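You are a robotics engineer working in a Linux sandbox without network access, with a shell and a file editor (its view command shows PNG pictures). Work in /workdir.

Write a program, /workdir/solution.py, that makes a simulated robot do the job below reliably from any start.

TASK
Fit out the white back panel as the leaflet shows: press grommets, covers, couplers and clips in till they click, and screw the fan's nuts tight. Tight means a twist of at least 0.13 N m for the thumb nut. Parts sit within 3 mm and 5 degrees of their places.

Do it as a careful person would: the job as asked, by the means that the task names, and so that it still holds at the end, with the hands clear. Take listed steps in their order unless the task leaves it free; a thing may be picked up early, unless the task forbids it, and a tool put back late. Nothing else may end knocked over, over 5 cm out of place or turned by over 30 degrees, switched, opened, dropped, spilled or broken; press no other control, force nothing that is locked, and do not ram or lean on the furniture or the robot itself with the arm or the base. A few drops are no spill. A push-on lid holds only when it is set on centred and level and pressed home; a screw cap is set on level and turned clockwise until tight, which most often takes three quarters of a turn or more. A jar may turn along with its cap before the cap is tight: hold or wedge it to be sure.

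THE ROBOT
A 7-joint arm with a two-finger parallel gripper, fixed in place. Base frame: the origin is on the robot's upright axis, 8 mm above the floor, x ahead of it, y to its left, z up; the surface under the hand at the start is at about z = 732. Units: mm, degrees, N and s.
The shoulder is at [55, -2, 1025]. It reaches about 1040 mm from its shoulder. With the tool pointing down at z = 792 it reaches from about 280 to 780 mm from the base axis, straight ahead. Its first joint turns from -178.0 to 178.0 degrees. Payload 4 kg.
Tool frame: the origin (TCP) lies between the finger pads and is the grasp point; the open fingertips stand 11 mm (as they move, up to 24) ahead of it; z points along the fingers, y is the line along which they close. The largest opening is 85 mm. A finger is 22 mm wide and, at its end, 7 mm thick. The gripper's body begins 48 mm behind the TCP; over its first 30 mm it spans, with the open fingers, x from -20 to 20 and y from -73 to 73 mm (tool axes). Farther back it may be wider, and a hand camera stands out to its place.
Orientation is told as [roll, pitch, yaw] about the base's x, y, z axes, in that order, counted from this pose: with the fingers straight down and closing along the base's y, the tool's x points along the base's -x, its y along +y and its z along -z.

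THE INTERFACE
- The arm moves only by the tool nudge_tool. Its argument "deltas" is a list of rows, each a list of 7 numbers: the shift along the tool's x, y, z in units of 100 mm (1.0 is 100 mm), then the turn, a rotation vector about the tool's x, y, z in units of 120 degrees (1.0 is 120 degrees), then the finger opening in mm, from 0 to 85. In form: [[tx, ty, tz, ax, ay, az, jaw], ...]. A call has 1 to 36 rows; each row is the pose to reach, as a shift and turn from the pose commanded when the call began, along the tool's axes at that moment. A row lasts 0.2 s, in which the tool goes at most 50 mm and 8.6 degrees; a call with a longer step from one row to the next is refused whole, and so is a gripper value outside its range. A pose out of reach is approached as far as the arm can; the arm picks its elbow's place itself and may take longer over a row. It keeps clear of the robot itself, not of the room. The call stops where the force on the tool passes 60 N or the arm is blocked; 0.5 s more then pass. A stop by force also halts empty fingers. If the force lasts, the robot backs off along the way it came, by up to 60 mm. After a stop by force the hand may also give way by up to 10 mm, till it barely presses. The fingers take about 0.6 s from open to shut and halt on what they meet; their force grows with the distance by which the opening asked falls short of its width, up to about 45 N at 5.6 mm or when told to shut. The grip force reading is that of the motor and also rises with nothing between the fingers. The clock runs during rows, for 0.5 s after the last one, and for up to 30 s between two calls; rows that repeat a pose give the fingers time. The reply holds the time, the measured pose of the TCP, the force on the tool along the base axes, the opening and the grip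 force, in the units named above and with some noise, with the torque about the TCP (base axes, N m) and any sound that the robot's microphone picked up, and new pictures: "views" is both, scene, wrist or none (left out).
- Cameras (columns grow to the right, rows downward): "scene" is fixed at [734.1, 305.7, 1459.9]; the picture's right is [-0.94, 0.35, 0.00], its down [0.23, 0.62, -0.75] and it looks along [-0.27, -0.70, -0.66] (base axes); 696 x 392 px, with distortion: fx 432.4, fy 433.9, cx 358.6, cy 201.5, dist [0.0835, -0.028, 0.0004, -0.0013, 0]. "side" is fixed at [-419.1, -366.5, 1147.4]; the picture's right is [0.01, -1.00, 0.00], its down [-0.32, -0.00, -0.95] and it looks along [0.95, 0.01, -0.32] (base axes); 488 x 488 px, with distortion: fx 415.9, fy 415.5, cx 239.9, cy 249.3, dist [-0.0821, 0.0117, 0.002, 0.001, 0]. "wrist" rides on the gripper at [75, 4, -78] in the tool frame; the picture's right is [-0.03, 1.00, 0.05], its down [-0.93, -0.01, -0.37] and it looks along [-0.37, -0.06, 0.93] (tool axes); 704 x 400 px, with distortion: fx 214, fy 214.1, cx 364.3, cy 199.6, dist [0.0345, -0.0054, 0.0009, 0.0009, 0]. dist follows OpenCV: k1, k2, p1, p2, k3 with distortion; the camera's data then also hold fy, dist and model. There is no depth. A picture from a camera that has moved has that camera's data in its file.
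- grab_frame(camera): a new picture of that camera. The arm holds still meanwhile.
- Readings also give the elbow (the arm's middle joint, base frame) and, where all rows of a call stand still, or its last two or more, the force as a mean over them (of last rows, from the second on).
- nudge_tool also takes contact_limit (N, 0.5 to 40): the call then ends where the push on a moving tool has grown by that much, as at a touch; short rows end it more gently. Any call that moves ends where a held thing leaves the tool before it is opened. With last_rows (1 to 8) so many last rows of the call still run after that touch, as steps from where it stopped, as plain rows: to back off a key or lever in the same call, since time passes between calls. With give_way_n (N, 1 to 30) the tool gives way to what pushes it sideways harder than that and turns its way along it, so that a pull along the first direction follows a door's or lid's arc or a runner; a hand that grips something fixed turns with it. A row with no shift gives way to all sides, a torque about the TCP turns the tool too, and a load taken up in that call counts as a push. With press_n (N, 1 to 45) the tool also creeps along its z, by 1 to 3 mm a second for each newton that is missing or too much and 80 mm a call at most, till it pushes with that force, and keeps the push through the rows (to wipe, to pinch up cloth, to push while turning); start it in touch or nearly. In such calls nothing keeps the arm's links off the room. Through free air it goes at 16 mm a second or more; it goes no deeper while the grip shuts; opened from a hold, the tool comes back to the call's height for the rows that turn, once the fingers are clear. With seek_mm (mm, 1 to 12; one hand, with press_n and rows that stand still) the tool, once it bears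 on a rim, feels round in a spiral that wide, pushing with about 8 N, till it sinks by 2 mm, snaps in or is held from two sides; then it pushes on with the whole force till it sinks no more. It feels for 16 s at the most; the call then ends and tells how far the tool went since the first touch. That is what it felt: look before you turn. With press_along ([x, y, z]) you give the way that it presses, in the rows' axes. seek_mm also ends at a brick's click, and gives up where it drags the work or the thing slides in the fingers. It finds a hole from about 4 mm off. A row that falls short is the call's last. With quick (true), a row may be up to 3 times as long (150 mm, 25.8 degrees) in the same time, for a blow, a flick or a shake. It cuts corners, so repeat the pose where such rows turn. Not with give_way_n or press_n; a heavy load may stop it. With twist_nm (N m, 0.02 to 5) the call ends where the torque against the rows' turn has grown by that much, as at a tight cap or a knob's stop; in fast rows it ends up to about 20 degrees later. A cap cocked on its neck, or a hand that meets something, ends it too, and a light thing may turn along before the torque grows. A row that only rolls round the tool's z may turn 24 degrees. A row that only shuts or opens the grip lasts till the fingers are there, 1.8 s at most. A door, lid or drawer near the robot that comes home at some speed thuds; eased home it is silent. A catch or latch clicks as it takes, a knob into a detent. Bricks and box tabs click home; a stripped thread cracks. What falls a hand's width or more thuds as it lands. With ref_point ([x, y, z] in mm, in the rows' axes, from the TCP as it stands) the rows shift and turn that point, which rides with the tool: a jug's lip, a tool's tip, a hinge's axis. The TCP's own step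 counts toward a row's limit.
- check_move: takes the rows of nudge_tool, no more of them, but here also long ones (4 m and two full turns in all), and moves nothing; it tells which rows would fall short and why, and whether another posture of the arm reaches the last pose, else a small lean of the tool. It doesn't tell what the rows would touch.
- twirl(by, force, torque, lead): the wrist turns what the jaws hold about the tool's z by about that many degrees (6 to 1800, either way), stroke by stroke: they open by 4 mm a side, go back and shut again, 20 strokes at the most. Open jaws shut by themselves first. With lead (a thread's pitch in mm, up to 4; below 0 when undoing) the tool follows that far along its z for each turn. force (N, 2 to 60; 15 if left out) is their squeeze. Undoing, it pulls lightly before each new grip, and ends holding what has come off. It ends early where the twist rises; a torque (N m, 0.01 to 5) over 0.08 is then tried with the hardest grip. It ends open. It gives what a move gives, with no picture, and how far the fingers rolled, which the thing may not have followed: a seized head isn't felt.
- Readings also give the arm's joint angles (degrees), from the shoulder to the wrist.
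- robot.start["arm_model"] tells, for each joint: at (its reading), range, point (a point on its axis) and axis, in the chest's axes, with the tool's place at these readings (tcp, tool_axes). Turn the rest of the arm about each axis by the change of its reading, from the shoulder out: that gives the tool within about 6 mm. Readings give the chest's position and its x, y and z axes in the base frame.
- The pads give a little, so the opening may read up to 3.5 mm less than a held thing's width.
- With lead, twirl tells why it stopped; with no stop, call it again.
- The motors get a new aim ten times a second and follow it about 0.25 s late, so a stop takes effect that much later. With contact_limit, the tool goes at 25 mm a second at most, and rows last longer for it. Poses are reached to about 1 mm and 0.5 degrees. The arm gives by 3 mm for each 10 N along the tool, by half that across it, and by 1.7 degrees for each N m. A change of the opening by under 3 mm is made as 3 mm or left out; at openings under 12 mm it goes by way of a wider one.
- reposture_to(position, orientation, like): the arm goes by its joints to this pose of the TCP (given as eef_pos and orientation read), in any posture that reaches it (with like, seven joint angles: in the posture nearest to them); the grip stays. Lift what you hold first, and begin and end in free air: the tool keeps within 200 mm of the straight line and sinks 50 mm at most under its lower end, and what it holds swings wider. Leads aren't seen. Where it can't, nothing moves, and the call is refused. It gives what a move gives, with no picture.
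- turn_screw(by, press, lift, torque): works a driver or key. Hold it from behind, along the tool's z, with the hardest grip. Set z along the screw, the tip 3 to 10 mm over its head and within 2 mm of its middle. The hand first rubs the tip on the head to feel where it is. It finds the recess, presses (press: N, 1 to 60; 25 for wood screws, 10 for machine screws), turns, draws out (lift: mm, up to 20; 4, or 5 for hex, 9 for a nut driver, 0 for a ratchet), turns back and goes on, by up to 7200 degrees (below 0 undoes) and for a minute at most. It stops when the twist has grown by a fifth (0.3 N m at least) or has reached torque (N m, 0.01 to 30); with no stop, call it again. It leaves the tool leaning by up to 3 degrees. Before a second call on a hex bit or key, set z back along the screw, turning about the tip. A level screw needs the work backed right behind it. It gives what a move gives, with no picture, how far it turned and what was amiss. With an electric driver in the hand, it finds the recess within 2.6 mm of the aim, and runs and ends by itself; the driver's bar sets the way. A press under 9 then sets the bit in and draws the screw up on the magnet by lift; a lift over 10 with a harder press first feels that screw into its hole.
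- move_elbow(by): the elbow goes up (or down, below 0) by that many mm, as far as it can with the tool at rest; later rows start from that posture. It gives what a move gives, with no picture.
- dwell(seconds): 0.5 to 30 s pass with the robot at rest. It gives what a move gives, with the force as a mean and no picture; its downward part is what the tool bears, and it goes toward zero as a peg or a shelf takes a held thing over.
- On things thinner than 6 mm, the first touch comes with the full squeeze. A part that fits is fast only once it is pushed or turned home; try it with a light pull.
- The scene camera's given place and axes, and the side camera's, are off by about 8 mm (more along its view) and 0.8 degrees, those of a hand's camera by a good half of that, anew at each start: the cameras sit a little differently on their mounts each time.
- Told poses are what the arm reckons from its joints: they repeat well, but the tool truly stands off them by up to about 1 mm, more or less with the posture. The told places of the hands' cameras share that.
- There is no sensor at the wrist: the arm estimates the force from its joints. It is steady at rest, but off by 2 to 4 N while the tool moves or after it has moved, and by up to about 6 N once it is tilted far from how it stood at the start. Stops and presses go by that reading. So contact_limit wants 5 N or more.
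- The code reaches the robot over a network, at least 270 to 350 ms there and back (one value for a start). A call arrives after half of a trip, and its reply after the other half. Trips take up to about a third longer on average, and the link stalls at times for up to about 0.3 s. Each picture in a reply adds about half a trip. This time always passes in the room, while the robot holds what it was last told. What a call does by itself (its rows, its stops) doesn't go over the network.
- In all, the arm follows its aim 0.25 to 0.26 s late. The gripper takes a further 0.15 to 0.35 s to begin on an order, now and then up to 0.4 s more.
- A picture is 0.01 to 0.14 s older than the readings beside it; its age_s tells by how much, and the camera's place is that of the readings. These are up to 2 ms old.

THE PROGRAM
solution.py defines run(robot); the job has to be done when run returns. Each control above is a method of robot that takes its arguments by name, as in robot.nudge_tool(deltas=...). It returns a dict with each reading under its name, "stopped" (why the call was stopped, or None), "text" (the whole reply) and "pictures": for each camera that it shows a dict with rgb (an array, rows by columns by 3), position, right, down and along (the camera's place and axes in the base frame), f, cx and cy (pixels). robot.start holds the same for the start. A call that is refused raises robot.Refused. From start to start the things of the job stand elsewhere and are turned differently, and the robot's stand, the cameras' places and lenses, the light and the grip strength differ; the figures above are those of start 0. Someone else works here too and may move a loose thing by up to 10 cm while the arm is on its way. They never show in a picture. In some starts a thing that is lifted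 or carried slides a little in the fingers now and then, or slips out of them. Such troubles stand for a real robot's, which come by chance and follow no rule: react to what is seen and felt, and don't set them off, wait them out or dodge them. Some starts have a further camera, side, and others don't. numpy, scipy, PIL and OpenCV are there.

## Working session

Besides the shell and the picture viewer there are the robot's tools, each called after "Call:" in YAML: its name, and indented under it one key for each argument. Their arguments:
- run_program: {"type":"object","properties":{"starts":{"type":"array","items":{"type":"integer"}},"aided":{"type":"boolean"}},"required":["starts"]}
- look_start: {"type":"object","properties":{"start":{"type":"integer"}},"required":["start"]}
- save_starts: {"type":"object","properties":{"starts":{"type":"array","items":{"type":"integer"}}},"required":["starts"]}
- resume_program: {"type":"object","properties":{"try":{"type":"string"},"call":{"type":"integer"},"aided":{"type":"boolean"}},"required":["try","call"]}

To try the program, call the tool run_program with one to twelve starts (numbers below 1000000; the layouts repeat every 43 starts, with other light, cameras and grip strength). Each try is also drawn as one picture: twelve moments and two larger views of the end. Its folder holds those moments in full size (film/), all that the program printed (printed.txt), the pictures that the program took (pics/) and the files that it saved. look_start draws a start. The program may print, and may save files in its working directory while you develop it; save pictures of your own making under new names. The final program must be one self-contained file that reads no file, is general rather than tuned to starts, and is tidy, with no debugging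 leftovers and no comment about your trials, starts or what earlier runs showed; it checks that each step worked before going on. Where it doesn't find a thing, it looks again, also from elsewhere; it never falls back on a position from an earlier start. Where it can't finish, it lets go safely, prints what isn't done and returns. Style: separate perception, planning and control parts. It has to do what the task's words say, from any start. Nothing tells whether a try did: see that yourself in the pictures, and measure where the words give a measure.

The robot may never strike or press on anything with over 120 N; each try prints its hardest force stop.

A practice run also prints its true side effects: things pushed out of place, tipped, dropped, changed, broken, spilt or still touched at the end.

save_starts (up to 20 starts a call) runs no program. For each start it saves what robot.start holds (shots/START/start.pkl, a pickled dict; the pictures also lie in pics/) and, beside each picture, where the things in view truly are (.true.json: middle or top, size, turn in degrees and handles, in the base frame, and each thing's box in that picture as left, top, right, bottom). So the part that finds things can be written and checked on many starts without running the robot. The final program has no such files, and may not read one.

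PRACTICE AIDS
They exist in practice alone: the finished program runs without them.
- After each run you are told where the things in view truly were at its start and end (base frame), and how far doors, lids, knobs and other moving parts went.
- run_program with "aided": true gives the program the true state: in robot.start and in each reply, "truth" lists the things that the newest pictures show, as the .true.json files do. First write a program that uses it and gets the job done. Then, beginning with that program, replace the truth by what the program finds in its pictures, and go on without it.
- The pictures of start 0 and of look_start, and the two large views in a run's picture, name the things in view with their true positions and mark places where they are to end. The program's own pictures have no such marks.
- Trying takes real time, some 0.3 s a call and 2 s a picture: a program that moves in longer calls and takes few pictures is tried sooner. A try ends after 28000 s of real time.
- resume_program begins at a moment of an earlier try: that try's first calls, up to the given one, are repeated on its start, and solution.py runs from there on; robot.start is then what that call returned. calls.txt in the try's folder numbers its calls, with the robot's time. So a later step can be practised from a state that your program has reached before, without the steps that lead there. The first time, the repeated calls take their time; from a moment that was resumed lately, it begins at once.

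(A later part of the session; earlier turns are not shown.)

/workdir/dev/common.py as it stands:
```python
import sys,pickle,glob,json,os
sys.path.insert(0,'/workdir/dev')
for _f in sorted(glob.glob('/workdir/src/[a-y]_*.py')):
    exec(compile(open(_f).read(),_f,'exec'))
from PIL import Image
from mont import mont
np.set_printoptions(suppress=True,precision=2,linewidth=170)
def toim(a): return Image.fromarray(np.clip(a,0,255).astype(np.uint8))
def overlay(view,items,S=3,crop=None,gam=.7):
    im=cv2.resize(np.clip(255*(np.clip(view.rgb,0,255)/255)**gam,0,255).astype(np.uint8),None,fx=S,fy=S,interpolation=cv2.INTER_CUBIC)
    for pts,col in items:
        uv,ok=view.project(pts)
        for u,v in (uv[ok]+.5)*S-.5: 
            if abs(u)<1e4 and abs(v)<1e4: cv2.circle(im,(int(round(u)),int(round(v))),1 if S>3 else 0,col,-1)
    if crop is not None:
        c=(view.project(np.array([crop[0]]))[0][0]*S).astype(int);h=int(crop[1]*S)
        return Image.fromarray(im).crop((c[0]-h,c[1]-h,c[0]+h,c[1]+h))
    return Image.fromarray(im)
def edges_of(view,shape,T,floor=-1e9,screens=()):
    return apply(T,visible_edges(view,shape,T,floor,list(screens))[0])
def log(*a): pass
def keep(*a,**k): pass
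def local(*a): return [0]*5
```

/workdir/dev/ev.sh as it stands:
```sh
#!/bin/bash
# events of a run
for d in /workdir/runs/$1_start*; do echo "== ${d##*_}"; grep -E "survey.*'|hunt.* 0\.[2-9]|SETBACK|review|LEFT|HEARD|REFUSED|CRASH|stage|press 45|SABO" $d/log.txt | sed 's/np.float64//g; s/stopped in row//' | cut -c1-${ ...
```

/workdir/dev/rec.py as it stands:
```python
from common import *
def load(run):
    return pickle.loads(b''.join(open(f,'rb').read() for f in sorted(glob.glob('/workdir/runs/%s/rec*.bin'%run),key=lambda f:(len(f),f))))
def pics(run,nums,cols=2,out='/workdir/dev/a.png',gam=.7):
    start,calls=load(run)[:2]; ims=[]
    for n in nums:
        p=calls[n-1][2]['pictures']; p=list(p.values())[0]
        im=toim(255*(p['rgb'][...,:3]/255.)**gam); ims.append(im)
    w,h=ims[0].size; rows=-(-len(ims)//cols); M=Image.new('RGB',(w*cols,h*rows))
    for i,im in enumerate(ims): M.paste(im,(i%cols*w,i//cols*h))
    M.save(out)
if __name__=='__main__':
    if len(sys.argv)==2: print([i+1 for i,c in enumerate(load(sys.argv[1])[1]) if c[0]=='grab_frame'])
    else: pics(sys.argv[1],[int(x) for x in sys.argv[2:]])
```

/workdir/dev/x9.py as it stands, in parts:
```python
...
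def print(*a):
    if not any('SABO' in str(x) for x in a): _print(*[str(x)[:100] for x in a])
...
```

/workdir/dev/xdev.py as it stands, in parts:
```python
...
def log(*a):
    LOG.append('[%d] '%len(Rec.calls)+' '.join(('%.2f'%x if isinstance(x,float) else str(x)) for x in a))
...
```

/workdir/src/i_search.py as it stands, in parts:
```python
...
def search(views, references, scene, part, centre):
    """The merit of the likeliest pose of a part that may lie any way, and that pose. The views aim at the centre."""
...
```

Call:
run_program:
  starts: [452,455,456,457,458,466,467,468,469,470,471,472]

```text
start 452: the program ran to its end; ended at 1400 s after 439 calls; force stops 0; side effects: none; picture: runs/020_start452/film.png
truly, at the start (base frame, mm): cooling fan middle [411.0, -524.0, 768.0], turned -120.0 degrees; fan guard middle [353.0, -581.0, 765.0], turned -115.0 degrees; large grommet middle [726.0, -28.0, 759.0], turned -123.0 degrees; small grommet middle [679.0, -100.0, 759.0], turned -123.0 degrees; large grommet cover middle [655.0, 19.0, 762.0], turned -123.0 degrees; small grommet cover middle [608.0, -53.0, 762.0], turned -123.0 degrees; aerial coupler middle [604.0, 67.0, 763.0], turned -123.0 degrees; network coupler middle [573.0, 21.0, 761.0], turned -123.0 degrees; video coupler middle [542.0, -26.0, 761.0], turned -123.0 degrees; cable clip middle [290.0, -409.0, 764.0], turned -123.0 degrees; cable clip middle [260.0, -455.0, 764.0], turned -123.0 degrees; cable clip middle [229.0, -501.0, 764.0], turned -123.0 degrees; thumb nut middle [359.0, -466.0, 767.0], turned 87.0 degrees; thumb nut middle [315.0, -532.0, 767.0], turned -17.0 degrees; back panel middle [496.0, -269.0, 784.0], turned -123.0 degrees
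truly, at the end (base frame, mm): cooling fan middle [470.0, -354.0, 780.0], turned -123.0 degrees; fan guard middle [470.0, -354.0, 792.0], turned -124.0 degrees; large grommet middle [574.0, -201.0, 771.0], turned -139.0 degrees; small grommet middle [530.0, -268.0, 771.0], turned -154.0 degrees; large grommet cover middle [574.0, -201.0, 782.0], turned -138.0 degrees; small grommet cover middle [530.0, -268.0, 782.0], turned -153.0 degrees; aerial coupler middle [523.0, -150.0, 775.0], turned -154.0 degrees; network coupler middle [495.0, -191.0, 773.0], turned -123.0 degrees; video coupler middle [466.0, -235.0, 773.0], turned -123.0 degrees; cable clip middle [412.0, -310.0, 776.0], turned -123.0 degrees; cable clip middle [387.0, -348.0, 776.0], turned -124.0 degrees; cable clip middle [437.0, -272.0, 776.0], turned -123.0 degrees; thumb nut middle [475.0, -382.0, 803.0], turned 78.0 degrees; thumb nut middle [464.0, -326.0, 803.0], turned 4.0 degrees; back panel middle [495.0, -269.0, 784.0], turned -123.0 degrees; leaflet middle [673.0, -454.0, 877.0], turned -131.0 degrees
All parts are fitted.

start 455: the program ran to its end; ended at 1289 s after 413 calls; force stops 0; side effects: none; picture: runs/020_start455/film.png
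truly, at the start (base frame, mm): cooling fan middle [197.0, -693.0, 767.0], turned -145.0 degrees; fan guard middle [127.0, -727.0, 764.0], turned -86.0 degrees; large grommet middle [695.0, -417.0, 758.0], turned -150.0 degrees; small grommet middle [621.0, -460.0, 758.0], turned -150.0 degrees; large grommet cover middle [652.0, -344.0, 761.0], turned -150.0 degrees; small grommet cover middle [578.0, -387.0, 761.0], turned -150.0 degrees; aerial coupler middle [627.0, -277.0, 762.0], turned -150.0 degrees; network coupler middle [580.0, -305.0, 759.0], turned -150.0 degrees; video coupler middle [531.0, -333.0, 759.0], turned -150.0 degrees; cable clip middle [135.0, -564.0, 762.0], turned -150.0 degrees; cable clip middle [87.0, -592.0, 762.0], turned -150.0 degrees; cable clip middle [40.0, -620.0, 762.0], turned -150.0 degrees; thumb nut middle [164.0, -636.0, 766.0], turned 65.0 degrees; thumb nut middle [85.0, -674.0, 766.0], turned -98.0 degrees; edge pull middle [-205.0, -697.0, 766.0], turned -150.0 degrees; drawer side middle [-54.0, -784.0, 778.0], turned -150.0 degrees
truly, at the end (base frame, mm): cooling fan middle [322.0, -595.0, 779.0], turned -150.0 degrees; fan guard middle [321.0, -595.0, 791.0], turned -60.0 degrees; large grommet middle [482.0, -504.0, 770.0], turned -165.0 degrees; small grommet middle [413.0, -544.0, 770.0], turned -166.0 degrees; large grommet cover middle [482.0, -504.0, 781.0], turned -165.0 degrees; small grommet cover middle [413.0, -544.0, 781.0], turned -180.0 degrees; aerial coupler middle [459.0, -435.0, 774.0], turned -165.0 degrees; network coupler middle [416.0, -460.0, 771.0], turned -150.0 degrees; video coupler middle [370.0, -487.0, 771.0], turned -150.0 degrees; cable clip middle [250.0, -553.0, 774.0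], turned -150.0 degrees; cable clip middle [328.0, -508.0, 774.0], turned -149.0 degrees; cable clip middle [289.0, -530.0, 774.0], turned -150.0 degrees; thumb nut middle [328.0, -568.0, 802.0], turned 58.0 degrees; thumb nut middle [314.0, -622.0, 802.0], turned -112.0 degrees; back panel middle [382.0, -530.0, 782.0], turned -150.0 degrees; leaflet middle [550.0, -721.0, 876.0], turned -154.0 degrees
All parts are fitted.

start 456: the program ran to its end; ended at 1429 s after 444 calls; force stops 0; side effects: none; picture: runs/020_start456/film.png
truly, at the start (base frame, mm): cooling fan middle [343.0, -560.0, 773.0], turned -129.0 degrees; fan guard middle [275.0, -603.0, 770.0], turned -110.0 degrees; large grommet middle [683.0, -103.0, 764.0], turned -128.0 degrees; small grommet middle [631.0, -171.0, 764.0], turned -128.0 degrees; large grommet cover middle [616.0, -51.0, 767.0], turned -128.0 degrees; small grommet cover middle [563.0, -119.0, 767.0], turned -127.0 degrees; aerial coupler middle [567.0, 1.0, 768.0], turned -128.0 degrees; network coupler middle [534.0, -43.0, 766.0], turned -128.0 degrees; video coupler middle [500.0, -87.0, 766.0], turned -128.0 degrees; cable clip middle [220.0, -451.0, 769.0], turned -128.0 degrees; cable clip middle [186.0, -494.0, 769.0], turned -128.0 degrees; cable clip middle [153.0, -538.0, 769.0], turned -128.0 degrees; thumb nut middle [221.0, -523.0, 772.0], turned 118.0 degrees; thumb nut middle [286.0, -523.0, 772.0], turned 119.0 degrees; back panel middle [435.0, -327.0, 789.0], turned -128.0 degrees; drawer side middle [128.0, -726.0, 785.0], turned -128.0 degrees
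truly, at the end (base frame, mm): cooling fan middle [404.0, -409.0, 785.0], turned -128.0 degrees; fan guard middle [404.0, -410.0, 797.0], turned -128.0 degrees; large grommet middle [519.0, -264.0, 776.0], turned -142.0 degrees; small grommet middle [470.0, -328.0, 776.0], turned -142.0 degrees; large grommet cover middle [519.0, -264.0, 787.0], turned -143.0 degrees; small grommet cover middle [470.0, -328.0, 787.0], turned -157.0 degrees; aerial coupler middle [472.0, -209.0, 780.0], turned -158.0 degrees; network coupler middle [441.0, -249.0, 778.0], turned -128.0 degrees; video coupler middle [409.0, -291.0, 778.0], turned -128.0 degrees; cable clip middle [322.0, -397.0, 781.0], turned -128.0 degrees; cable clip middle [377.0, -326.0, 781.0], turned -128.0 degrees; cable clip middle [350.0, -361.0, 781.0], turned -128.0 degrees; thumb nut middle [400.0, -381.0, 808.0], turned 93.0 degrees; thumb nut middle [407.0, -437.0, 808.0], turned 123.0 degrees; back panel middle [436.0, -327.0, 789.0], turned -128.0 degrees; leaflet middle [595.0, -497.0, 882.0], turned -131.0 degrees
All parts are fitted.

start 457: the program ran to its end; ended at 1298 s after 411 calls; force stops 0; side effects: none; picture: runs/020_start457/film.png
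truly, at the start (base frame, mm): cooling fan middle [520.0, -503.0, 764.0], turned -126.0 degrees; fan guard middle [442.0, -537.0, 761.0], turned -30.0 degrees; large grommet middle [836.0, -26.0, 755.0], turned -122.0 degrees; small grommet middle [791.0, -99.0, 755.0], turned -122.0 degrees; large grommet cover middle [764.0, 19.0, 758.0], turned -122.0 degrees; small grommet cover middle [719.0, -54.0, 758.0], turned -122.0 degrees; aerial coupler middle [711.0, 66.0, 759.0], turned -122.0 degrees; network coupler middle [682.0, 20.0, 757.0], turned -122.0 degrees; video coupler middle [652.0, -28.0, 757.0], turned -122.0 degrees; cable clip middle [408.0, -417.0, 760.0], turned -122.0 degrees; cable clip middle [379.0, -463.0, 760.0], turned -122.0 degrees; cable clip middle [350.0, -510.0, 760.0], turned -122.0 degrees; thumb nut middle [500.0, -569.0, 763.0], turned -83.0 degrees; thumb nut middle [438.0, -445.0, 763.0], turned -82.0 degrees
truly, at the end (base frame, mm): cooling fan middle [588.0, -357.0, 776.0], turned -122.0 degrees; fan guard middle [588.0, -357.0, 788.0], turned -32.0 degrees; large grommet middle [688.0, -202.0, 767.0], turned -137.0 degrees; small grommet middle [645.0, -270.0, 767.0], turned -153.0 degrees; large grommet cover middle [688.0, -202.0, 778.0], turned -137.0 degrees; small grommet cover middle [645.0, -270.0, 778.0], turned -152.0 degrees; aerial coupler middle [636.0, -152.0, 771.0], turned -152.0 degrees; network coupler middle [609.0, -194.0, 769.0], turned -122.0 degrees; video coupler middle [581.0, -239.0, 769.0], turned -122.0 degrees; cable clip middle [529.0, -315.0, 772.0], turned -122.0 degrees; cable clip middle [553.0, -277.0, 772.0], turned -122.0 degrees; cable clip middle [505.0, -353.0, 772.0], turned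 -122.0 degrees; thumb nut middle [594.0, -385.0, 799.0], turned -90.0 degrees; thumb nut middle [581.0, -330.0, 799.0], turned -80.0 degrees; back panel middle [611.0, -272.0, 780.0], turned -122.0 degrees; leaflet middle [769.0, -525.0, 873.0], turned -120.0 degrees
All parts are fitted.

start 458: the program ran to its end; ended at 1327 s after 420 calls; force stops 0; side effects: none; picture: runs/020_start458/film.png
truly, at the start (base frame, mm): cooling fan middle [288.0, -612.0, 763.0], turned -154.0 degrees; fan guard middle [227.0, -672.0, 760.0], turned -136.0 degrees; large grommet middle [712.0, -218.0, 755.0], turned -136.0 degrees; small grommet middle [650.0, -278.0, 755.0], turned -136.0 degrees; large grommet cover middle [653.0, -157.0, 758.0], turned -136.0 degrees; small grommet cover middle [591.0, -217.0, 758.0], turned -136.0 degrees; aerial coupler middle [613.0, -99.0, 759.0], turned -136.0 degrees; network coupler middle [573.0, -137.0, 756.0], turned -140.0 degrees; video coupler middle [533.0, -176.0, 756.0], turned -136.0 degrees; cable clip middle [204.0, -496.0, 759.0], turned -136.0 degrees; cable clip middle [164.0, -534.0, 759.0], turned -136.0 degrees; cable clip middle [125.0, -573.0, 759.0], turned -136.0 degrees; thumb nut middle [174.0, -618.0, 762.0], turned -59.0 degrees; thumb nut middle [214.0, -582.0, 762.0], turned 11.0 degrees; edge pull middle [-94.0, -706.0, 762.0], turned -136.0 degrees; drawer side middle [74.0, -755.0, 775.0], turned -136.0 degrees
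truly, at the end (base frame, mm): cooling fan middle [392.0, -481.0, 775.0], turned -136.0 degrees; fan guard middle [392.0, -481.0, 787.0], turned -136.0 degrees; large grommet middle [526.0, -354.0, 767.0], turned -150.0 degrees; small grommet middle [469.0, -410.0, 767.0], turned -151.0 degrees; large grommet cover middle [526.0, -354.0, 778.0], turned -150.0 degrees; small grommet cover middle [469.0, -410.0, 778.0], turned -166.0 degrees; aerial coupler middle [488.0, -293.0, 771.0], turned -151.0 degrees; network coupler middle [452.0, -328.0, 768.0], turned -136.0 degrees; video coupler middle [414.0, -365.0, 768.0], turned -136.0 degrees; cable clip middle [313.0, -457.0, 771.0], turned -136.0 degrees; cable clip middle [377.0, -395.0, 771.0], turned -135.0 degrees; cable clip middle [345.0, -426.0, 771.0], turned -136.0 degrees; thumb nut middle [391.0, -509.0, 798.0], turned -49.0 degrees; thumb nut middle [392.0, -453.0, 798.0], turned -14.0 degrees; back panel middle [435.0, -404.0, 779.0], turned -136.0 degrees; leaflet middle [675.0, -593.0, 873.0], turned -140.0 degrees
All parts are fitted.

start 466: the program ran to its end; ended at 1300 s after 416 calls; force stops 0; side effects: none; picture: runs/020_start466/film.png
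truly, at the start (base frame, mm): cooling fan middle [229.0, -686.0, 770.0], turned -135.0 degrees; fan guard middle [135.0, -647.0, 767.0], turned 39.0 degrees; large grommet middle [644.0, -267.0, 761.0], turned -134.0 degrees; small grommet middle [584.0, -329.0, 761.0], turned -134.0 degrees; large grommet cover middle [583.0, -208.0, 764.0], turned -134.0 degrees; small grommet cover middle [523.0, -270.0, 764.0], turned -134.0 degrees; aerial coupler middle [541.0, -150.0, 765.0], turned -134.0 degrees; network coupler middle [502.0, -190.0, 762.0], turned -134.0 degrees; video coupler middle [463.0, -230.0, 762.0], turned -134.0 degrees; cable clip middle [144.0, -559.0, 765.0], turned -134.0 degrees; cable clip middle [105.0, -599.0, 765.0], turned -134.0 degrees; cable clip middle [67.0, -638.0, 765.0], turned -134.0 degrees; thumb nut middle [207.0, -597.0, 769.0], turned -164.0 degrees; thumb nut middle [117.0, -708.0, 769.0], turned -161.0 degrees
truly, at the end (base frame, mm): cooling fan middle [331.0, -539.0, 782.0], turned -134.0 degrees; fan guard middle [331.0, -539.0, 794.0], turned 46.0 degrees; large grommet middle [462.0, -408.0, 773.0], turned -149.0 degrees; small grommet middle [407.0, -466.0, 773.0], turned -165.0 degrees; large grommet cover middle [462.0, -408.0, 784.0], turned -149.0 degrees; small grommet cover middle [407.0, -466.0, 784.0], turned -164.0 degrees; aerial coupler middle [422.0, -348.0, 777.0], turned -165.0 degrees; network coupler middle [387.0, -384.0, 774.0], turned -134.0 degrees; video coupler middle [350.0, -422.0, 774.0], turned -134.0 degrees; cable clip middle [252.0, -518.0, 777.0], turned -134.0 degrees; cable clip middle [283.0, -485.0, 777.0], turned -133.0 degrees; cable clip middle [314.0, -453.0, 777.0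], turned -134.0 degrees; thumb nut middle [331.0, -511.0, 805.0], turned -174.0 degrees; thumb nut middle [332.0, -567.0, 805.0], turned -140.0 degrees; back panel middle [372.0, -461.0, 785.0], turned -134.0 degrees; leaflet middle [549.0, -630.0, 879.0], turned -143.0 degrees
All parts are fitted.

start 467: the program ran to its end; ended at 1266 s after 407 calls; force stops 0; side effects: none; picture: runs/020_start467/film.png
truly, at the start (base frame, mm): cooling fan middle [510.0, -542.0, 759.0], turned -115.0 degrees; fan guard middle [482.0, -620.0, 756.0], turned -134.0 degrees; large grommet middle [821.0, -50.0, 750.0], turned -122.0 degrees; small grommet middle [776.0, -123.0, 750.0], turned -122.0 degrees; large grommet cover middle [749.0, -5.0, 753.0], turned -122.0 degrees; small grommet cover middle [704.0, -78.0, 753.0], turned -122.0 degrees; aerial coupler middle [696.0, 42.0, 754.0], turned -122.0 degrees; network coupler middle [667.0, -5.0, 751.0], turned -122.0 degrees; video coupler middle [637.0, -53.0, 751.0], turned -122.0 degrees; cable clip middle [396.0, -443.0, 754.0], turned -122.0 degrees; cable clip middle [367.0, -490.0, 754.0], turned -122.0 degrees; cable clip middle [338.0, -537.0, 754.0], turned -122.0 degrees; thumb nut middle [451.0, -473.0, 758.0], turned -158.0 degrees; thumb nut middle [416.0, -521.0, 758.0], turned 80.0 degrees; edge pull middle [158.0, -719.0, 758.0], turned -122.0 degrees; drawer side middle [333.0, -726.0, 770.0], turned -122.0 degrees
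truly, at the end (base frame, mm): cooling fan middle [574.0, -382.0, 771.0], turned -122.0 degrees; fan guard middle [574.0, -383.0, 783.0], turned -122.0 degrees; large grommet middle [674.0, -227.0, 762.0], turned -138.0 degrees; small grommet middle [632.0, -295.0, 762.0], turned -137.0 degrees; large grommet cover middle [674.0, -227.0, 773.0], turned -137.0 degrees; small grommet cover middle [632.0, -295.0, 773.0], turned -152.0 degrees; aerial coupler middle [621.0, -177.0, 766.0], turned -136.0 degrees; network coupler middle [595.0, -220.0, 763.0], turned -122.0 degrees; video coupler middle [567.0, -265.0, 763.0], turned -122.0 degrees; cable clip middle [491.0, -379.0, 766.0], turned -122.0 degrees; cable clip middle [539.0, -303.0, 766.0], turned -122.0 degrees; cable clip middle [515.0, -341.0, 766.0], turned -123.0 degrees; thumb nut middle [580.0, -411.0, 794.0], turned -159.0 degrees; thumb nut middle [567.0, -355.0, 794.0], turned 93.0 degrees; back panel middle [597.0, -298.0, 774.0], turned -122.0 degrees; leaflet middle [852.0, -352.0, 868.0], turned -115.0 degrees
All parts are fitted.

start 468: the program ran to its end; ended at 1378 s after 449 calls; force stops 0; side effects: none; picture: runs/020_start468/film.png
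truly, at the start (base frame, mm): cooling fan middle [449.0, -607.0, 758.0], turned -121.0 degrees; fan guard middle [399.0, -672.0, 755.0], turned -85.0 degrees; large grommet middle [763.0, -129.0, 749.0], turned -123.0 degrees; small grommet middle [716.0, -201.0, 749.0], turned -123.0 degrees; large grommet cover middle [691.0, -83.0, 752.0], turned -123.0 degrees; small grommet cover middle [644.0, -155.0, 752.0], turned -133.0 degrees; aerial coupler middle [639.0, -35.0, 753.0], turned -123.0 degrees; network coupler middle [609.0, -81.0, 750.0], turned -123.0 degrees; video coupler middle [579.0, -128.0, 750.0], turned -123.0 degrees; cable clip middle [330.0, -514.0, 753.0], turned -123.0 degrees; cable clip middle [301.0, -560.0, 753.0], turned -123.0 degrees; cable clip middle [271.0, -607.0, 753.0], turned -123.0 degrees; thumb nut middle [325.0, -660.0, 757.0], turned -42.0 degrees; thumb nut middle [365.0, -563.0, 757.0], turned -122.0 degrees; back panel middle [535.0, -372.0, 773.0], turned -123.0 degrees
truly, at the end (base frame, mm): cooling fan middle [510.0, -457.0, 770.0], turned -123.0 degrees; fan guard middle [510.0, -457.0, 782.0], turned -123.0 degrees; large grommet middle [612.0, -303.0, 761.0], turned -136.0 degrees; small grommet middle [569.0, -370.0, 761.0], turned -138.0 degrees; large grommet cover middle [612.0, -303.0, 772.0], turned -152.0 degrees; small grommet cover middle [569.0, -370.0, 772.0], turned -149.0 degrees; aerial coupler middle [561.0, -252.0, 765.0], turned -153.0 degrees; network coupler middle [534.0, -294.0, 762.0], turned -123.0 degrees; video coupler middle [505.0, -338.0, 762.0], turned -123.0 degrees; cable clip middle [452.0, -414.0, 765.0], turned -123.0 degrees; cable clip middle [476.0, -376.0, 765.0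], turned -123.0 degrees; cable clip middle [428.0, -451.0, 765.0], turned -123.0 degrees; thumb nut middle [504.0, -429.0, 792.0], turned -52.0 degrees; thumb nut middle [516.0, -484.0, 793.0], turned -129.0 degrees; back panel middle [535.0, -372.0, 773.0], turned -123.0 degrees; leaflet middle [813.0, -447.0, 867.0], turned -130.0 degrees
nut 1: stopped in row 9: the held thing left the tool; the commanded pose is now the measured one
All parts are fitted.

start 469: the program ran to its end; ended at 1349 s after 428 calls; force stops 0; side effects: none; picture: runs/020_start469/film.png
truly, at the start (base frame, mm): cooling fan middle [284.0, -625.0, 762.0], turned -120.0 degrees; fan guard middle [255.0, -703.0, 759.0], turned -116.0 degrees; large grommet middle [659.0, -186.0, 753.0], turned -129.0 degrees; small grommet middle [605.0, -253.0, 753.0], turned -129.0 degrees; large grommet cover middle [592.0, -133.0, 756.0], turned -129.0 degrees; small grommet cover middle [539.0, -199.0, 756.0], turned -129.0 degrees; aerial coupler middle [545.0, -79.0, 757.0], turned -129.0 degrees; network coupler middle [511.0, -122.0, 754.0], turned -129.0 degrees; video coupler middle [476.0, -166.0, 754.0], turned -129.0 degrees; cable clip middle [188.0, -523.0, 757.0], turned -129.0 degrees; cable clip middle [153.0, -566.0, 757.0], turned -129.0 degrees; cable clip middle [119.0, -609.0, 757.0], turned -129.0 degrees; thumb nut middle [237.0, -576.0, 761.0], turned 63.0 degrees; thumb nut middle [181.0, -629.0, 761.0], turned 162.0 degrees; back panel middle [406.0, -404.0, 777.0], turned -129.0 degrees; leaflet middle [608.0, -606.0, 871.0], turned -131.0 degrees
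truly, at the end (base frame, mm): cooling fan middle [373.0, -485.0, 774.0], turned -129.0 degrees; fan guard middle [373.0, -485.0, 786.0], turned -129.0 degrees; large grommet middle [491.0, -343.0, 765.0], turned -144.0 degrees; small grommet middle [441.0, -405.0, 765.0], turned -159.0 degrees; large grommet cover middle [491.0, -343.0, 776.0], turned -159.0 degrees; small grommet cover middle [441.0, -405.0, 776.0], turned -159.0 degrees; aerial coupler middle [445.0, -287.0, 769.0], turned -158.0 degrees; network coupler middle [414.0, -326.0, 766.0], turned -129.0 degrees; video coupler middle [380.0, -367.0, 766.0], turned -129.0 degrees; cable clip middle [291.0, -471.0, 769.0], turned -129.0 degrees; cable clip middle [319.0, -436.0, 769.0], turned -129.0 degrees; cable clip middle [348.0, -401.0, 769.0], turned -129.0 degrees; thumb nut middle [375.0, -513.0, 797.0], turned 57.0 degrees; thumb nut middle [369.0, -457.0, 797.0], turned 177.0 degrees; back panel middle [406.0, -403.0, 777.0], turned -129.0 degrees; leaflet middle [608.0, -606.0, 871.0], turned -131.0 degrees
All parts are fitted.

start 470: the program ran to its end; ended at 1315 s after 419 calls; force stops 0; side effects: none; picture: runs/020_start470/film.png
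truly, at the start (base frame, mm): cooling fan middle [133.0, -679.0, 762.0], turned -134.0 degrees; fan guard middle [89.0, -738.0, 759.0], turned -41.0 degrees; large grommet middle [598.0, -331.0, 753.0], turned -142.0 degrees; small grommet middle [530.0, -384.0, 753.0], turned -142.0 degrees; large grommet cover middle [545.0, -264.0, 756.0], turned -142.0 degrees; small grommet cover middle [477.0, -316.0, 756.0], turned -142.0 degrees; aerial coupler middle [512.0, -201.0, 757.0], turned -142.0 degrees; network coupler middle [468.0, -235.0, 754.0], turned -142.0 degrees; video coupler middle [424.0, -269.0, 754.0], turned -142.0 degrees; cable clip middle [62.0, -551.0, 757.0], turned -142.0 degrees; cable clip middle [18.0, -584.0, 757.0], turned -142.0 degrees; cable clip middle [-25.0, -618.0, 757.0], turned -142.0 degrees; thumb nut middle [-4.0, -661.0, 761.0], turned 125.0 degrees; thumb nut middle [73.0, -600.0, 761.0], turned 143.0 degrees; back panel middle [302.0, -485.0, 777.0], turned -142.0 degrees; leaflet middle [412.0, -700.0, 871.0], turned -151.0 degrees
truly, at the end (base frame, mm): cooling fan middle [250.0, -557.0, 774.0], turned -142.0 degrees; fan guard middle [250.0, -557.0, 786.0], turned -52.0 degrees; large grommet middle [398.0, -445.0, 765.0], turned -158.0 degrees; small grommet middle [335.0, -494.0, 765.0], turned -172.0 degrees; large grommet cover middle [398.0, -445.0, 776.0], turned -174.0 degrees; small grommet cover middle [335.0, -494.0, 776.0], turned -172.0 degrees; aerial coupler middle [367.0, -380.0, 769.0], turned -172.0 degrees; network coupler middle [327.0, -411.0, 766.0], turned -142.0 degrees; video coupler middle [285.0, -443.0, 766.0], turned -142.0 degrees; cable clip middle [174.0, -524.0, 769.0], turned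 -142.0 degrees; cable clip middle [246.0, -469.0, 769.0], turned -142.0 degrees; cable clip middle [210.0, -496.0, 769.0], turned -142.0 degrees; thumb nut middle [247.0, -584.0, 797.0], turned 126.0 degrees; thumb nut middle [254.0, -528.0, 797.0], turned 135.0 degrees; back panel middle [302.0, -485.0, 777.0], turned -142.0 degrees; leaflet middle [412.0, -700.0, 871.0], turned -151.0 degrees
network coupler: stopped in row 6: the held thing left the tool; the commanded pose is now the measured one
All parts are fitted.

start 471: the program ran to its end; ended at 1363 s after 423 calls; force stops 0; side effects: none; picture: runs/020_start471/film.png
truly, at the start (base frame, mm): cooling fan middle [290.0, -593.0, 762.0], turned -136.0 degrees; fan guard middle [244.0, -645.0, 759.0], turned -131.0 degrees; large grommet middle [652.0, -156.0, 754.0], turned -130.0 degrees; small grommet middle [597.0, -222.0, 754.0], turned -130.0 degrees; large grommet cover middle [587.0, -102.0, 757.0], turned -130.0 degrees; small grommet cover middle [532.0, -167.0, 757.0], turned -130.0 degrees; aerial coupler middle [542.0, -47.0, 758.0], turned -130.0 degrees; network coupler middle [506.0, -90.0, 755.0], turned -130.0 degrees; video coupler middle [470.0, -132.0, 755.0], turned -130.0 degrees; cable clip middle [175.0, -484.0, 758.0], turned -130.0 degrees; cable clip middle [139.0, -526.0, 758.0], turned -130.0 degrees; cable clip middle [104.0, -568.0, 758.0], turned -130.0 degrees; thumb nut middle [236.0, -565.0, 761.0], turned 119.0 degrees; thumb nut middle [163.0, -582.0, 761.0], turned 91.0 degrees; back panel middle [395.0, -369.0, 778.0], turned -130.0 degrees
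truly, at the end (base frame, mm): cooling fan middle [360.0, -451.0, 774.0], turned -130.0 degrees; fan guard middle [360.0, -450.0, 786.0], turned -130.0 degrees; large grommet middle [482.0, -310.0, 766.0], turned -160.0 degrees; small grommet middle [430.0, -371.0, 766.0], turned -145.0 degrees; large grommet cover middle [482.0, -310.0, 777.0], turned -161.0 degrees; small grommet cover middle [430.0, -371.0, 777.0], turned -145.0 degrees; aerial coupler middle [437.0, -253.0, 770.0], turned -160.0 degrees; network coupler middle [405.0, -291.0, 767.0], turned -130.0 degrees; video coupler middle [371.0, -332.0, 767.0], turned -130.0 degrees; cable clip middle [279.0, -434.0, 770.0], turned -130.0 degrees; cable clip middle [308.0, -399.0, 770.0], turned -130.0 degrees; cable clip middle [337.0, -365.0, 770.0], turned -130.0 degrees; thumb nut middle [363.0, -478.0, 797.0], turned 118.0 degrees; thumb nut middle [358.0, -421.0, 797.0], turned 93.0 degrees; back panel middle [396.0, -369.0, 778.0], turned -130.0 degrees; leaflet middle [677.0, -485.0, 872.0], turned -128.0 degrees
All parts are fitted.

start 472: the program ran to its end; ended at 1304 s after 410 calls; force stops 0; side effects: none; picture: runs/020_start472/film.png
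truly, at the start (base frame, mm): cooling fan middle [246.0, -641.0, 770.0], turned -130.0 degrees; fan guard middle [189.0, -682.0, 767.0], turned -140.0 degrees; large grommet middle [731.0, -318.0, 761.0], turned -144.0 degrees; small grommet middle [661.0, -369.0, 761.0], turned -144.0 degrees; large grommet cover middle [681.0, -249.0, 764.0], turned -144.0 degrees; small grommet cover middle [611.0, -300.0, 764.0], turned -144.0 degrees; aerial coupler middle [650.0, -186.0, 765.0], turned -144.0 degrees; network coupler middle [605.0, -218.0, 763.0], turned -144.0 degrees; video coupler middle [560.0, -250.0, 763.0], turned -144.0 degrees; cable clip middle [188.0, -519.0, 766.0], turned -144.0 degrees; cable clip middle [143.0, -551.0, 766.0], turned -144.0 degrees; cable clip middle [98.0, -583.0, 766.0], turned -144.0 degrees; thumb nut middle [199.0, -583.0, 769.0], turned 116.0 degrees; thumb nut middle [242.0, -580.0, 769.0], turned -125.0 degrees; back panel middle [430.0, -461.0, 786.0], turned -144.0 degrees
truly, at the end (base frame, mm): cooling fan middle [375.0, -531.0, 782.0], turned -145.0 degrees; fan guard middle [376.0, -531.0, 794.0], turned -144.0 degrees; large grommet middle [527.0, -426.0, 773.0], turned -158.0 degrees; small grommet middle [462.0, -472.0, 773.0], turned -175.0 degrees; large grommet cover middle [527.0, -426.0, 784.0], turned -160.0 degrees; small grommet cover middle [462.0, -472.0, 784.0], turned -175.0 degrees; aerial coupler middle [498.0, -359.0, 777.0], turned -159.0 degrees; network coupler middle [457.0, -388.0, 775.0], turned -144.0 degrees; video coupler middle [414.0, -419.0, 775.0], turned -144.0 degrees; cable clip middle [301.0, -496.0, 778.0], turned -144.0 degrees; cable clip middle [374.0, -443.0, 778.0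], turned -145.0 degrees; cable clip middle [337.0, -470.0, 778.0], turned -144.0 degrees; thumb nut middle [380.0, -503.0, 805.0], turned 127.0 degrees; thumb nut middle [371.0, -559.0, 805.0], turned -126.0 degrees; back panel middle [430.0, -461.0, 786.0], turned -144.0 degrees; leaflet middle [514.0, -720.0, 879.0], turned -161.0 degrees
All parts are fitted.
```

```bash
cd /workdir; dev/ev.sh 020 170; grep -h -E "again|bear" runs/020*/log.txt; python3 - <<'E'
import glob,re
for f in sorted(glob.glob('/workdir/runs/020_*/log.txt')):
    L=open(f).read().split('\n'); out=[]
    for i,l in enumerate(L):
        m=re.search(r"twirl h=([-\d.]+).*rolled': ([\d.]+)",l)
        if m: out.append('%s/%d'%(m.group(1),float(m.group(2))))
        if 'rest h' in l and 'unwound' in L[i-1]: out.append('rest'+l.split('h=')[1].split()[0]+' |')
    print(f[18:27],' '.join(out))
E
```

```text
== start452
[161]   hunt network coupler [-285.4, -94.9, -4.0] 3 0.89 [-252.3, -74.4, -1.7, 78.6, 88.0]
[161] pick network coupler stage tilt 0  cost 13.1
[181]   hunt network coupler [-340.0, -179.1, -20.0] 3 0.86 [-339.0, -178.6, -16.7, 61.3, 0.0]
== start455
[48] LEFT  6: the held thing left the tool; th
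[205]   press 45 [ 0.84 -0.06 34.46] [-5.73 13.51 43.47] 0.00 snap None
== start456
[167]   hunt network coupler [-285.4, -95.7, -4.0] 3 0.88 [-302.4, -69.8, -1.9, -46.5, 77.7]
[167] pick network coupler stage tilt 0  cost 6.6
[186]   hunt network coupler [339.4, -178.9, -20.0] 3 0.91 [338.4, -177.6, -16.9, -19.6, 0.0]
== start457
[48] LEFT  5: the held thing left the tool; th
== start458
[49] LEFT  4: the held thing left the tool; th
[214]   press 45 [-0.22  0.08 34.08] [-8.85 10.75 43.65] 0.00 snap None
== start466
[78]   press 45 [ 0.45  0.39 31.58] [-9.76 12.4  43.5 ] 23.70 snap None
== start467
[203]   press 45 [ 0.31  0.04 35.18] [-15.83   8.34  43.46] 0.00 snap None
== start468
[52] LEFT  5: the held thing left the tool; th
[143]   review network coupler 1 0.48
[171]   hunt network coupler [-285.3, -94.6, -4.0] 3 0.66 [-286.0, -97.4, -3.7, -36.2, 48.0]
[220]   press 45 [ 0.35  0.05 34.04] [-12.83   9.7   43.51] 0.00 snap None
[362] LEFT  9: the held thing left the tool; th
[362] SETBACK nut 1  9: the held thing left the tool; the commanded pose is  [259.6, -15.2, 27.5, 64.7, 172.9] 0.00 [-59.8, 57.2, 3.5, 62.3, -4.3, 53.5, 5.9]
[370]   hunt nut 1 [260.8, -12.6, -4.0] 3 0.96 [277.9, -11.4, -12.0, 62.9, 0.0]
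== start469
[293]   review nut 2 2 0.04
[299]   hunt nut 2 [240.2, -24.2, -4.0] 3 0.89 [290.9, 0.3, -11.6, 128.6, 0.6]
[305]   hunt nut 2 [291.0, 0.3, -5.1] 3 0.86 [290.8, 0.0, -11.7, 158.4, 2.3]
== start470
[166] LEFT  6: the held thing left the tool; th
[166] SETBACK network coupler  6: the held thing left the tool; the commanded pose is  [-249.8, -86.6, 43.3, 90.6, 179.9] 0.00 [-26.6, 38.4, 12.1, 100.8, -11.4, 42.0, -7.
[174]   hunt network coupler [-249.7, -86.7, -4.0] 3 0.69 [-286.2, -95.3, -11.9, -180.0, 0.0]
== start471
[214]   press 45 [ 0.39 -0.05 34.78] [-7.13  9.09 43.7 ] 0.00 snap None
== start472
[125]   again h=1.0
start452/ 2.1/930 0.6/880 0.3/353 rest0.0 | 2.5/910 0.3/880 1.0/379 rest-0.4 |
start455/ 2.7/910 -0.5/880 0.5/379 rest-0.9 | 2.8/890 0.3/880 -0.2/418 rest-0.9 |
start456/ 1.1/920 -1.2/880 0.3/378 rest-1.3 | 0.5/910 -1.7/880 0.8/392 rest-1.3 |
start457/ 2.4/900 1.1/880 0.4/415 rest-0.8 | 2.7/900 0.3/880 0.2/418 rest-0.5 |
start458/ 3.0/910 -1.7/880 -0.1/404 rest-0.8 | 2.0/900 0.3/880 -1.1/392 rest-0.7 |
start466/ 2.1/910 -0.7/880 1.2/379 rest-0.9 | 2.1/910 -0.5/880 1.4/393 rest-1.0 |
start467/ 3.3/910 -0.4/880 0.0/418 rest0.1 | 2.3/900 -0.7/880 0.6/392 rest0.0 |
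start468/ 2.1/900 0.3/880 1.1/406 rest-1.1 | 4.0/890 -0.2/880 1.8/418 rest-1.0 |
start469/ 2.1/920 0.5/880 0.5/353 rest-0.8 | 1.9/910 -0.5/880 0.2/378 rest-0.7 |
start470/ 2.8/920 -0.6/880 0.2/353 rest-0.7 | 1.6/910 -0.3/880 1.3/393 rest-0.7 |
start471/ 2.8/920 -0.5/880 0.0/359 rest-0.5 | 3.0/910 0.1/880 -0.6/392 rest-0.5 |
start472/ 1.2/910 -0.5/880 1.0/393 rest-0.5 | 1.2/910 -0.2/880 0.1/393 rest-0.4 |
```

```bash
cd /workdir && for s in 452 456 468; do echo == $s; sed -n '/confirm aerial/,/hunt network/p' runs/020_start$s/log.txt | cut -c1-170; done; cd dev; python3 rec.py 020_start452; python3 rec.py 020_start468
```

```text
== 452
[128] confirm aerial coupler [-340.6, -94.6, -11.6, 0.0, 0.0] 0.79
[128] pick aerial coupler goal  cost 1.1
[130]   straddle [-340.6, -94.6, -11.6, 0.0, 0.0] yaw/lean 192 0 hover 0.87 [ 0.16 -0.03  0.03] [8.2, 45.8, 2.2, 82.7, -2.0, 51.6, 6.2]
[136]   shut 22.00 22 [ 0.16 -0.21  0.2 ] [-0.62 -0.61 -0.72]
[139]   inhand 0.90 [ 0.02  0.12 -0.86] [ 0.45  0.44 -0.  ] [-12.4, 39.2, 8.5, 96.7, -7.4, 44.5, 6.5]
[139]   panel 1.00 [-0.27 -0.38  0.03] [ 0.02 -0.03  0.03]
[142]   touch h=2.4 [ 0.21 -0.08] [ 1.3 -0.5  1.3]
[146]   rest h=1.3 0.00 lean 0 [0.58 0.29] [-0.2 -0.3  1. ]
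[147]   press 20 [ 1.08 -0.11 41.06] [-3.92  1.17 18.1 ] 0.00 None None
[148]   press 32 [ 0.38  0.09 39.96] [-8.6   1.91 30.67] 0.00 snap None
[155] confirm network coupler [-287.0, -95.6, -12.1, 1.1, 0.0] 0.25
[161]   hunt network coupler [-285.4, -94.9, -4.0] 3 0.89 [-252.3, -74.4, -1.7, 78.6, 88.0]
== 456
[139] confirm aerial coupler [-340.2, -95.4, -11.9, 0.0, 0.0] 0.78
[139] pick aerial coupler goal  cost 1.1
[141]   straddle [-340.2, -95.4, -11.9, 0.0, 0.0] yaw/lean 188 0 hover 0.78 [-0.02  0.28  0.01] [-2.9, 41.6, -4.7, 91.2, 4.1, 47.8, 4.0]
[144]   shut 22.00 22 [-0.27  0.1  -0.06] [-0.44  0.71  1.39]
[147]   inhand 0.85 [-0.12  0.   -0.41] [ 0.21 -1.59 -0.  ] [-24.9, 36.3, 2.7, 101.1, -1.8, 42.7, 6.1]
[147]   panel 0.99 [-0.37 -0.08 -0.21] [0.02 0.02 0.09]
[150]   touch h=2.1 [ 0.31 -0.34] [-0.2  1.3  0.8]
[154]   rest h=0.5 0.00 lean 0 [ 0.27 -0.19] [ 0.5 -0.1  0.9]
[155]   press 20 [ 0.77 -0.19 39.26] [-4.23  2.46 18.11] 0.00 snap None
[161] confirm network coupler [-286.9, -96.3, -12.2, 0.2, 0.0] 0.26
[167]   hunt network coupler [-285.4, -95.7, -4.0] 3 0.88 [-302.4, -69.8, -1.9, -46.5, 77.7]
== 468
[141] confirm aerial coupler [-340.3, -95.0, -12.0, -0.0, 0.0] 0.76
[141] pick aerial coupler goal  cost 1.1
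[143]   review network coupler 1 0.48
[143]   straddle [-340.3, -95.0, -12.0, -0.0, 0.0] yaw/lean 177 0 hover 0.81 [0.1  0.13 0.02] [-2.2, 50.4, 2.4, 74.7, -2.0, 55.2, 2.2]
[147]   shut 21.60 22 [-0.03  0.49  0.03] [ 0.83 -1.47  0.72]
[150]   inhand 0.78 [-0.11 -0.3  -0.9 ] [ 0.18 -1.3  -0.  ] [-22.2, 47.8, 8.7, 79.9, -8.1, 53.0, 0.2]
[150]   panel 1.00 [0.17 0.19 0.2 ] [0.08 0.01 0.01]
[154]   touch h=1.7 [0.61 0.06] [ 0.1 -1.8 -0.4]
[158]   rest h=-0.1 0.00 lean 0 [ 0.36 -0.47] [ 0.2  0.2 -2.1]
[159]   press 20 [ 0.56 -0.47 38.79] [-4.69  1.96 16.99] 0.00 snap None
[165] confirm network coupler [-285.8, -94.9, -12.3, -2.1, 0.0] 0.29
[171]   hunt network coupler [-285.3, -94.6, -4.0] 3 0.66 [-286.0, -97.4, -3.7, -36.2, 48.0]
[4, 6, 8, 10, 12, 14, 17, 19, 21, 23, 25, 27, 29, 35, 48, 50, 52, 59, 76, 78, 80, 86, 103, 105, 107, 113, 126, 128, 130, 139, 153, 155, 157, 159, 161, 165, 176, 179, 181, 184, 190, 205, 208, 210, 216, 231, 233, 236, 243, 260, 262, 264, 270, 282, 284, 287, 293, 310, 313, 316, 325, 338, 340, 342, 348, 361, 363, 366, 372, 382, 398, 400, 403, 412, 422]
[4, 6, 8, 10, 12, 14, 17, 20, 23, 25, 27, 29, 31, 37, 56, 58, 60, 68, 85, 87, 89, 95, 110, 112, 114, 122, 139, 141, 143, 150, 163, 165, 167, 169, 171, 173, 179, 181, 196, 198, 201, 207, 225, 227, 230, 236, 252, 254, 256, 262, 279, 281, 283, 289, 307, 309, 311, 318, 331, 333, 335, 341, 353, 355, 357, 366, 368, 370, 372, 381, 392, 411, 413, 416, 422, 432]
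```

```bash
cd /workdir/dev; python3 rec.py 020_start452 128 130 139 153; cp a.png b.png; python3 rec.py 020_start468 141 143 150 163
```

```text
(no output)
```

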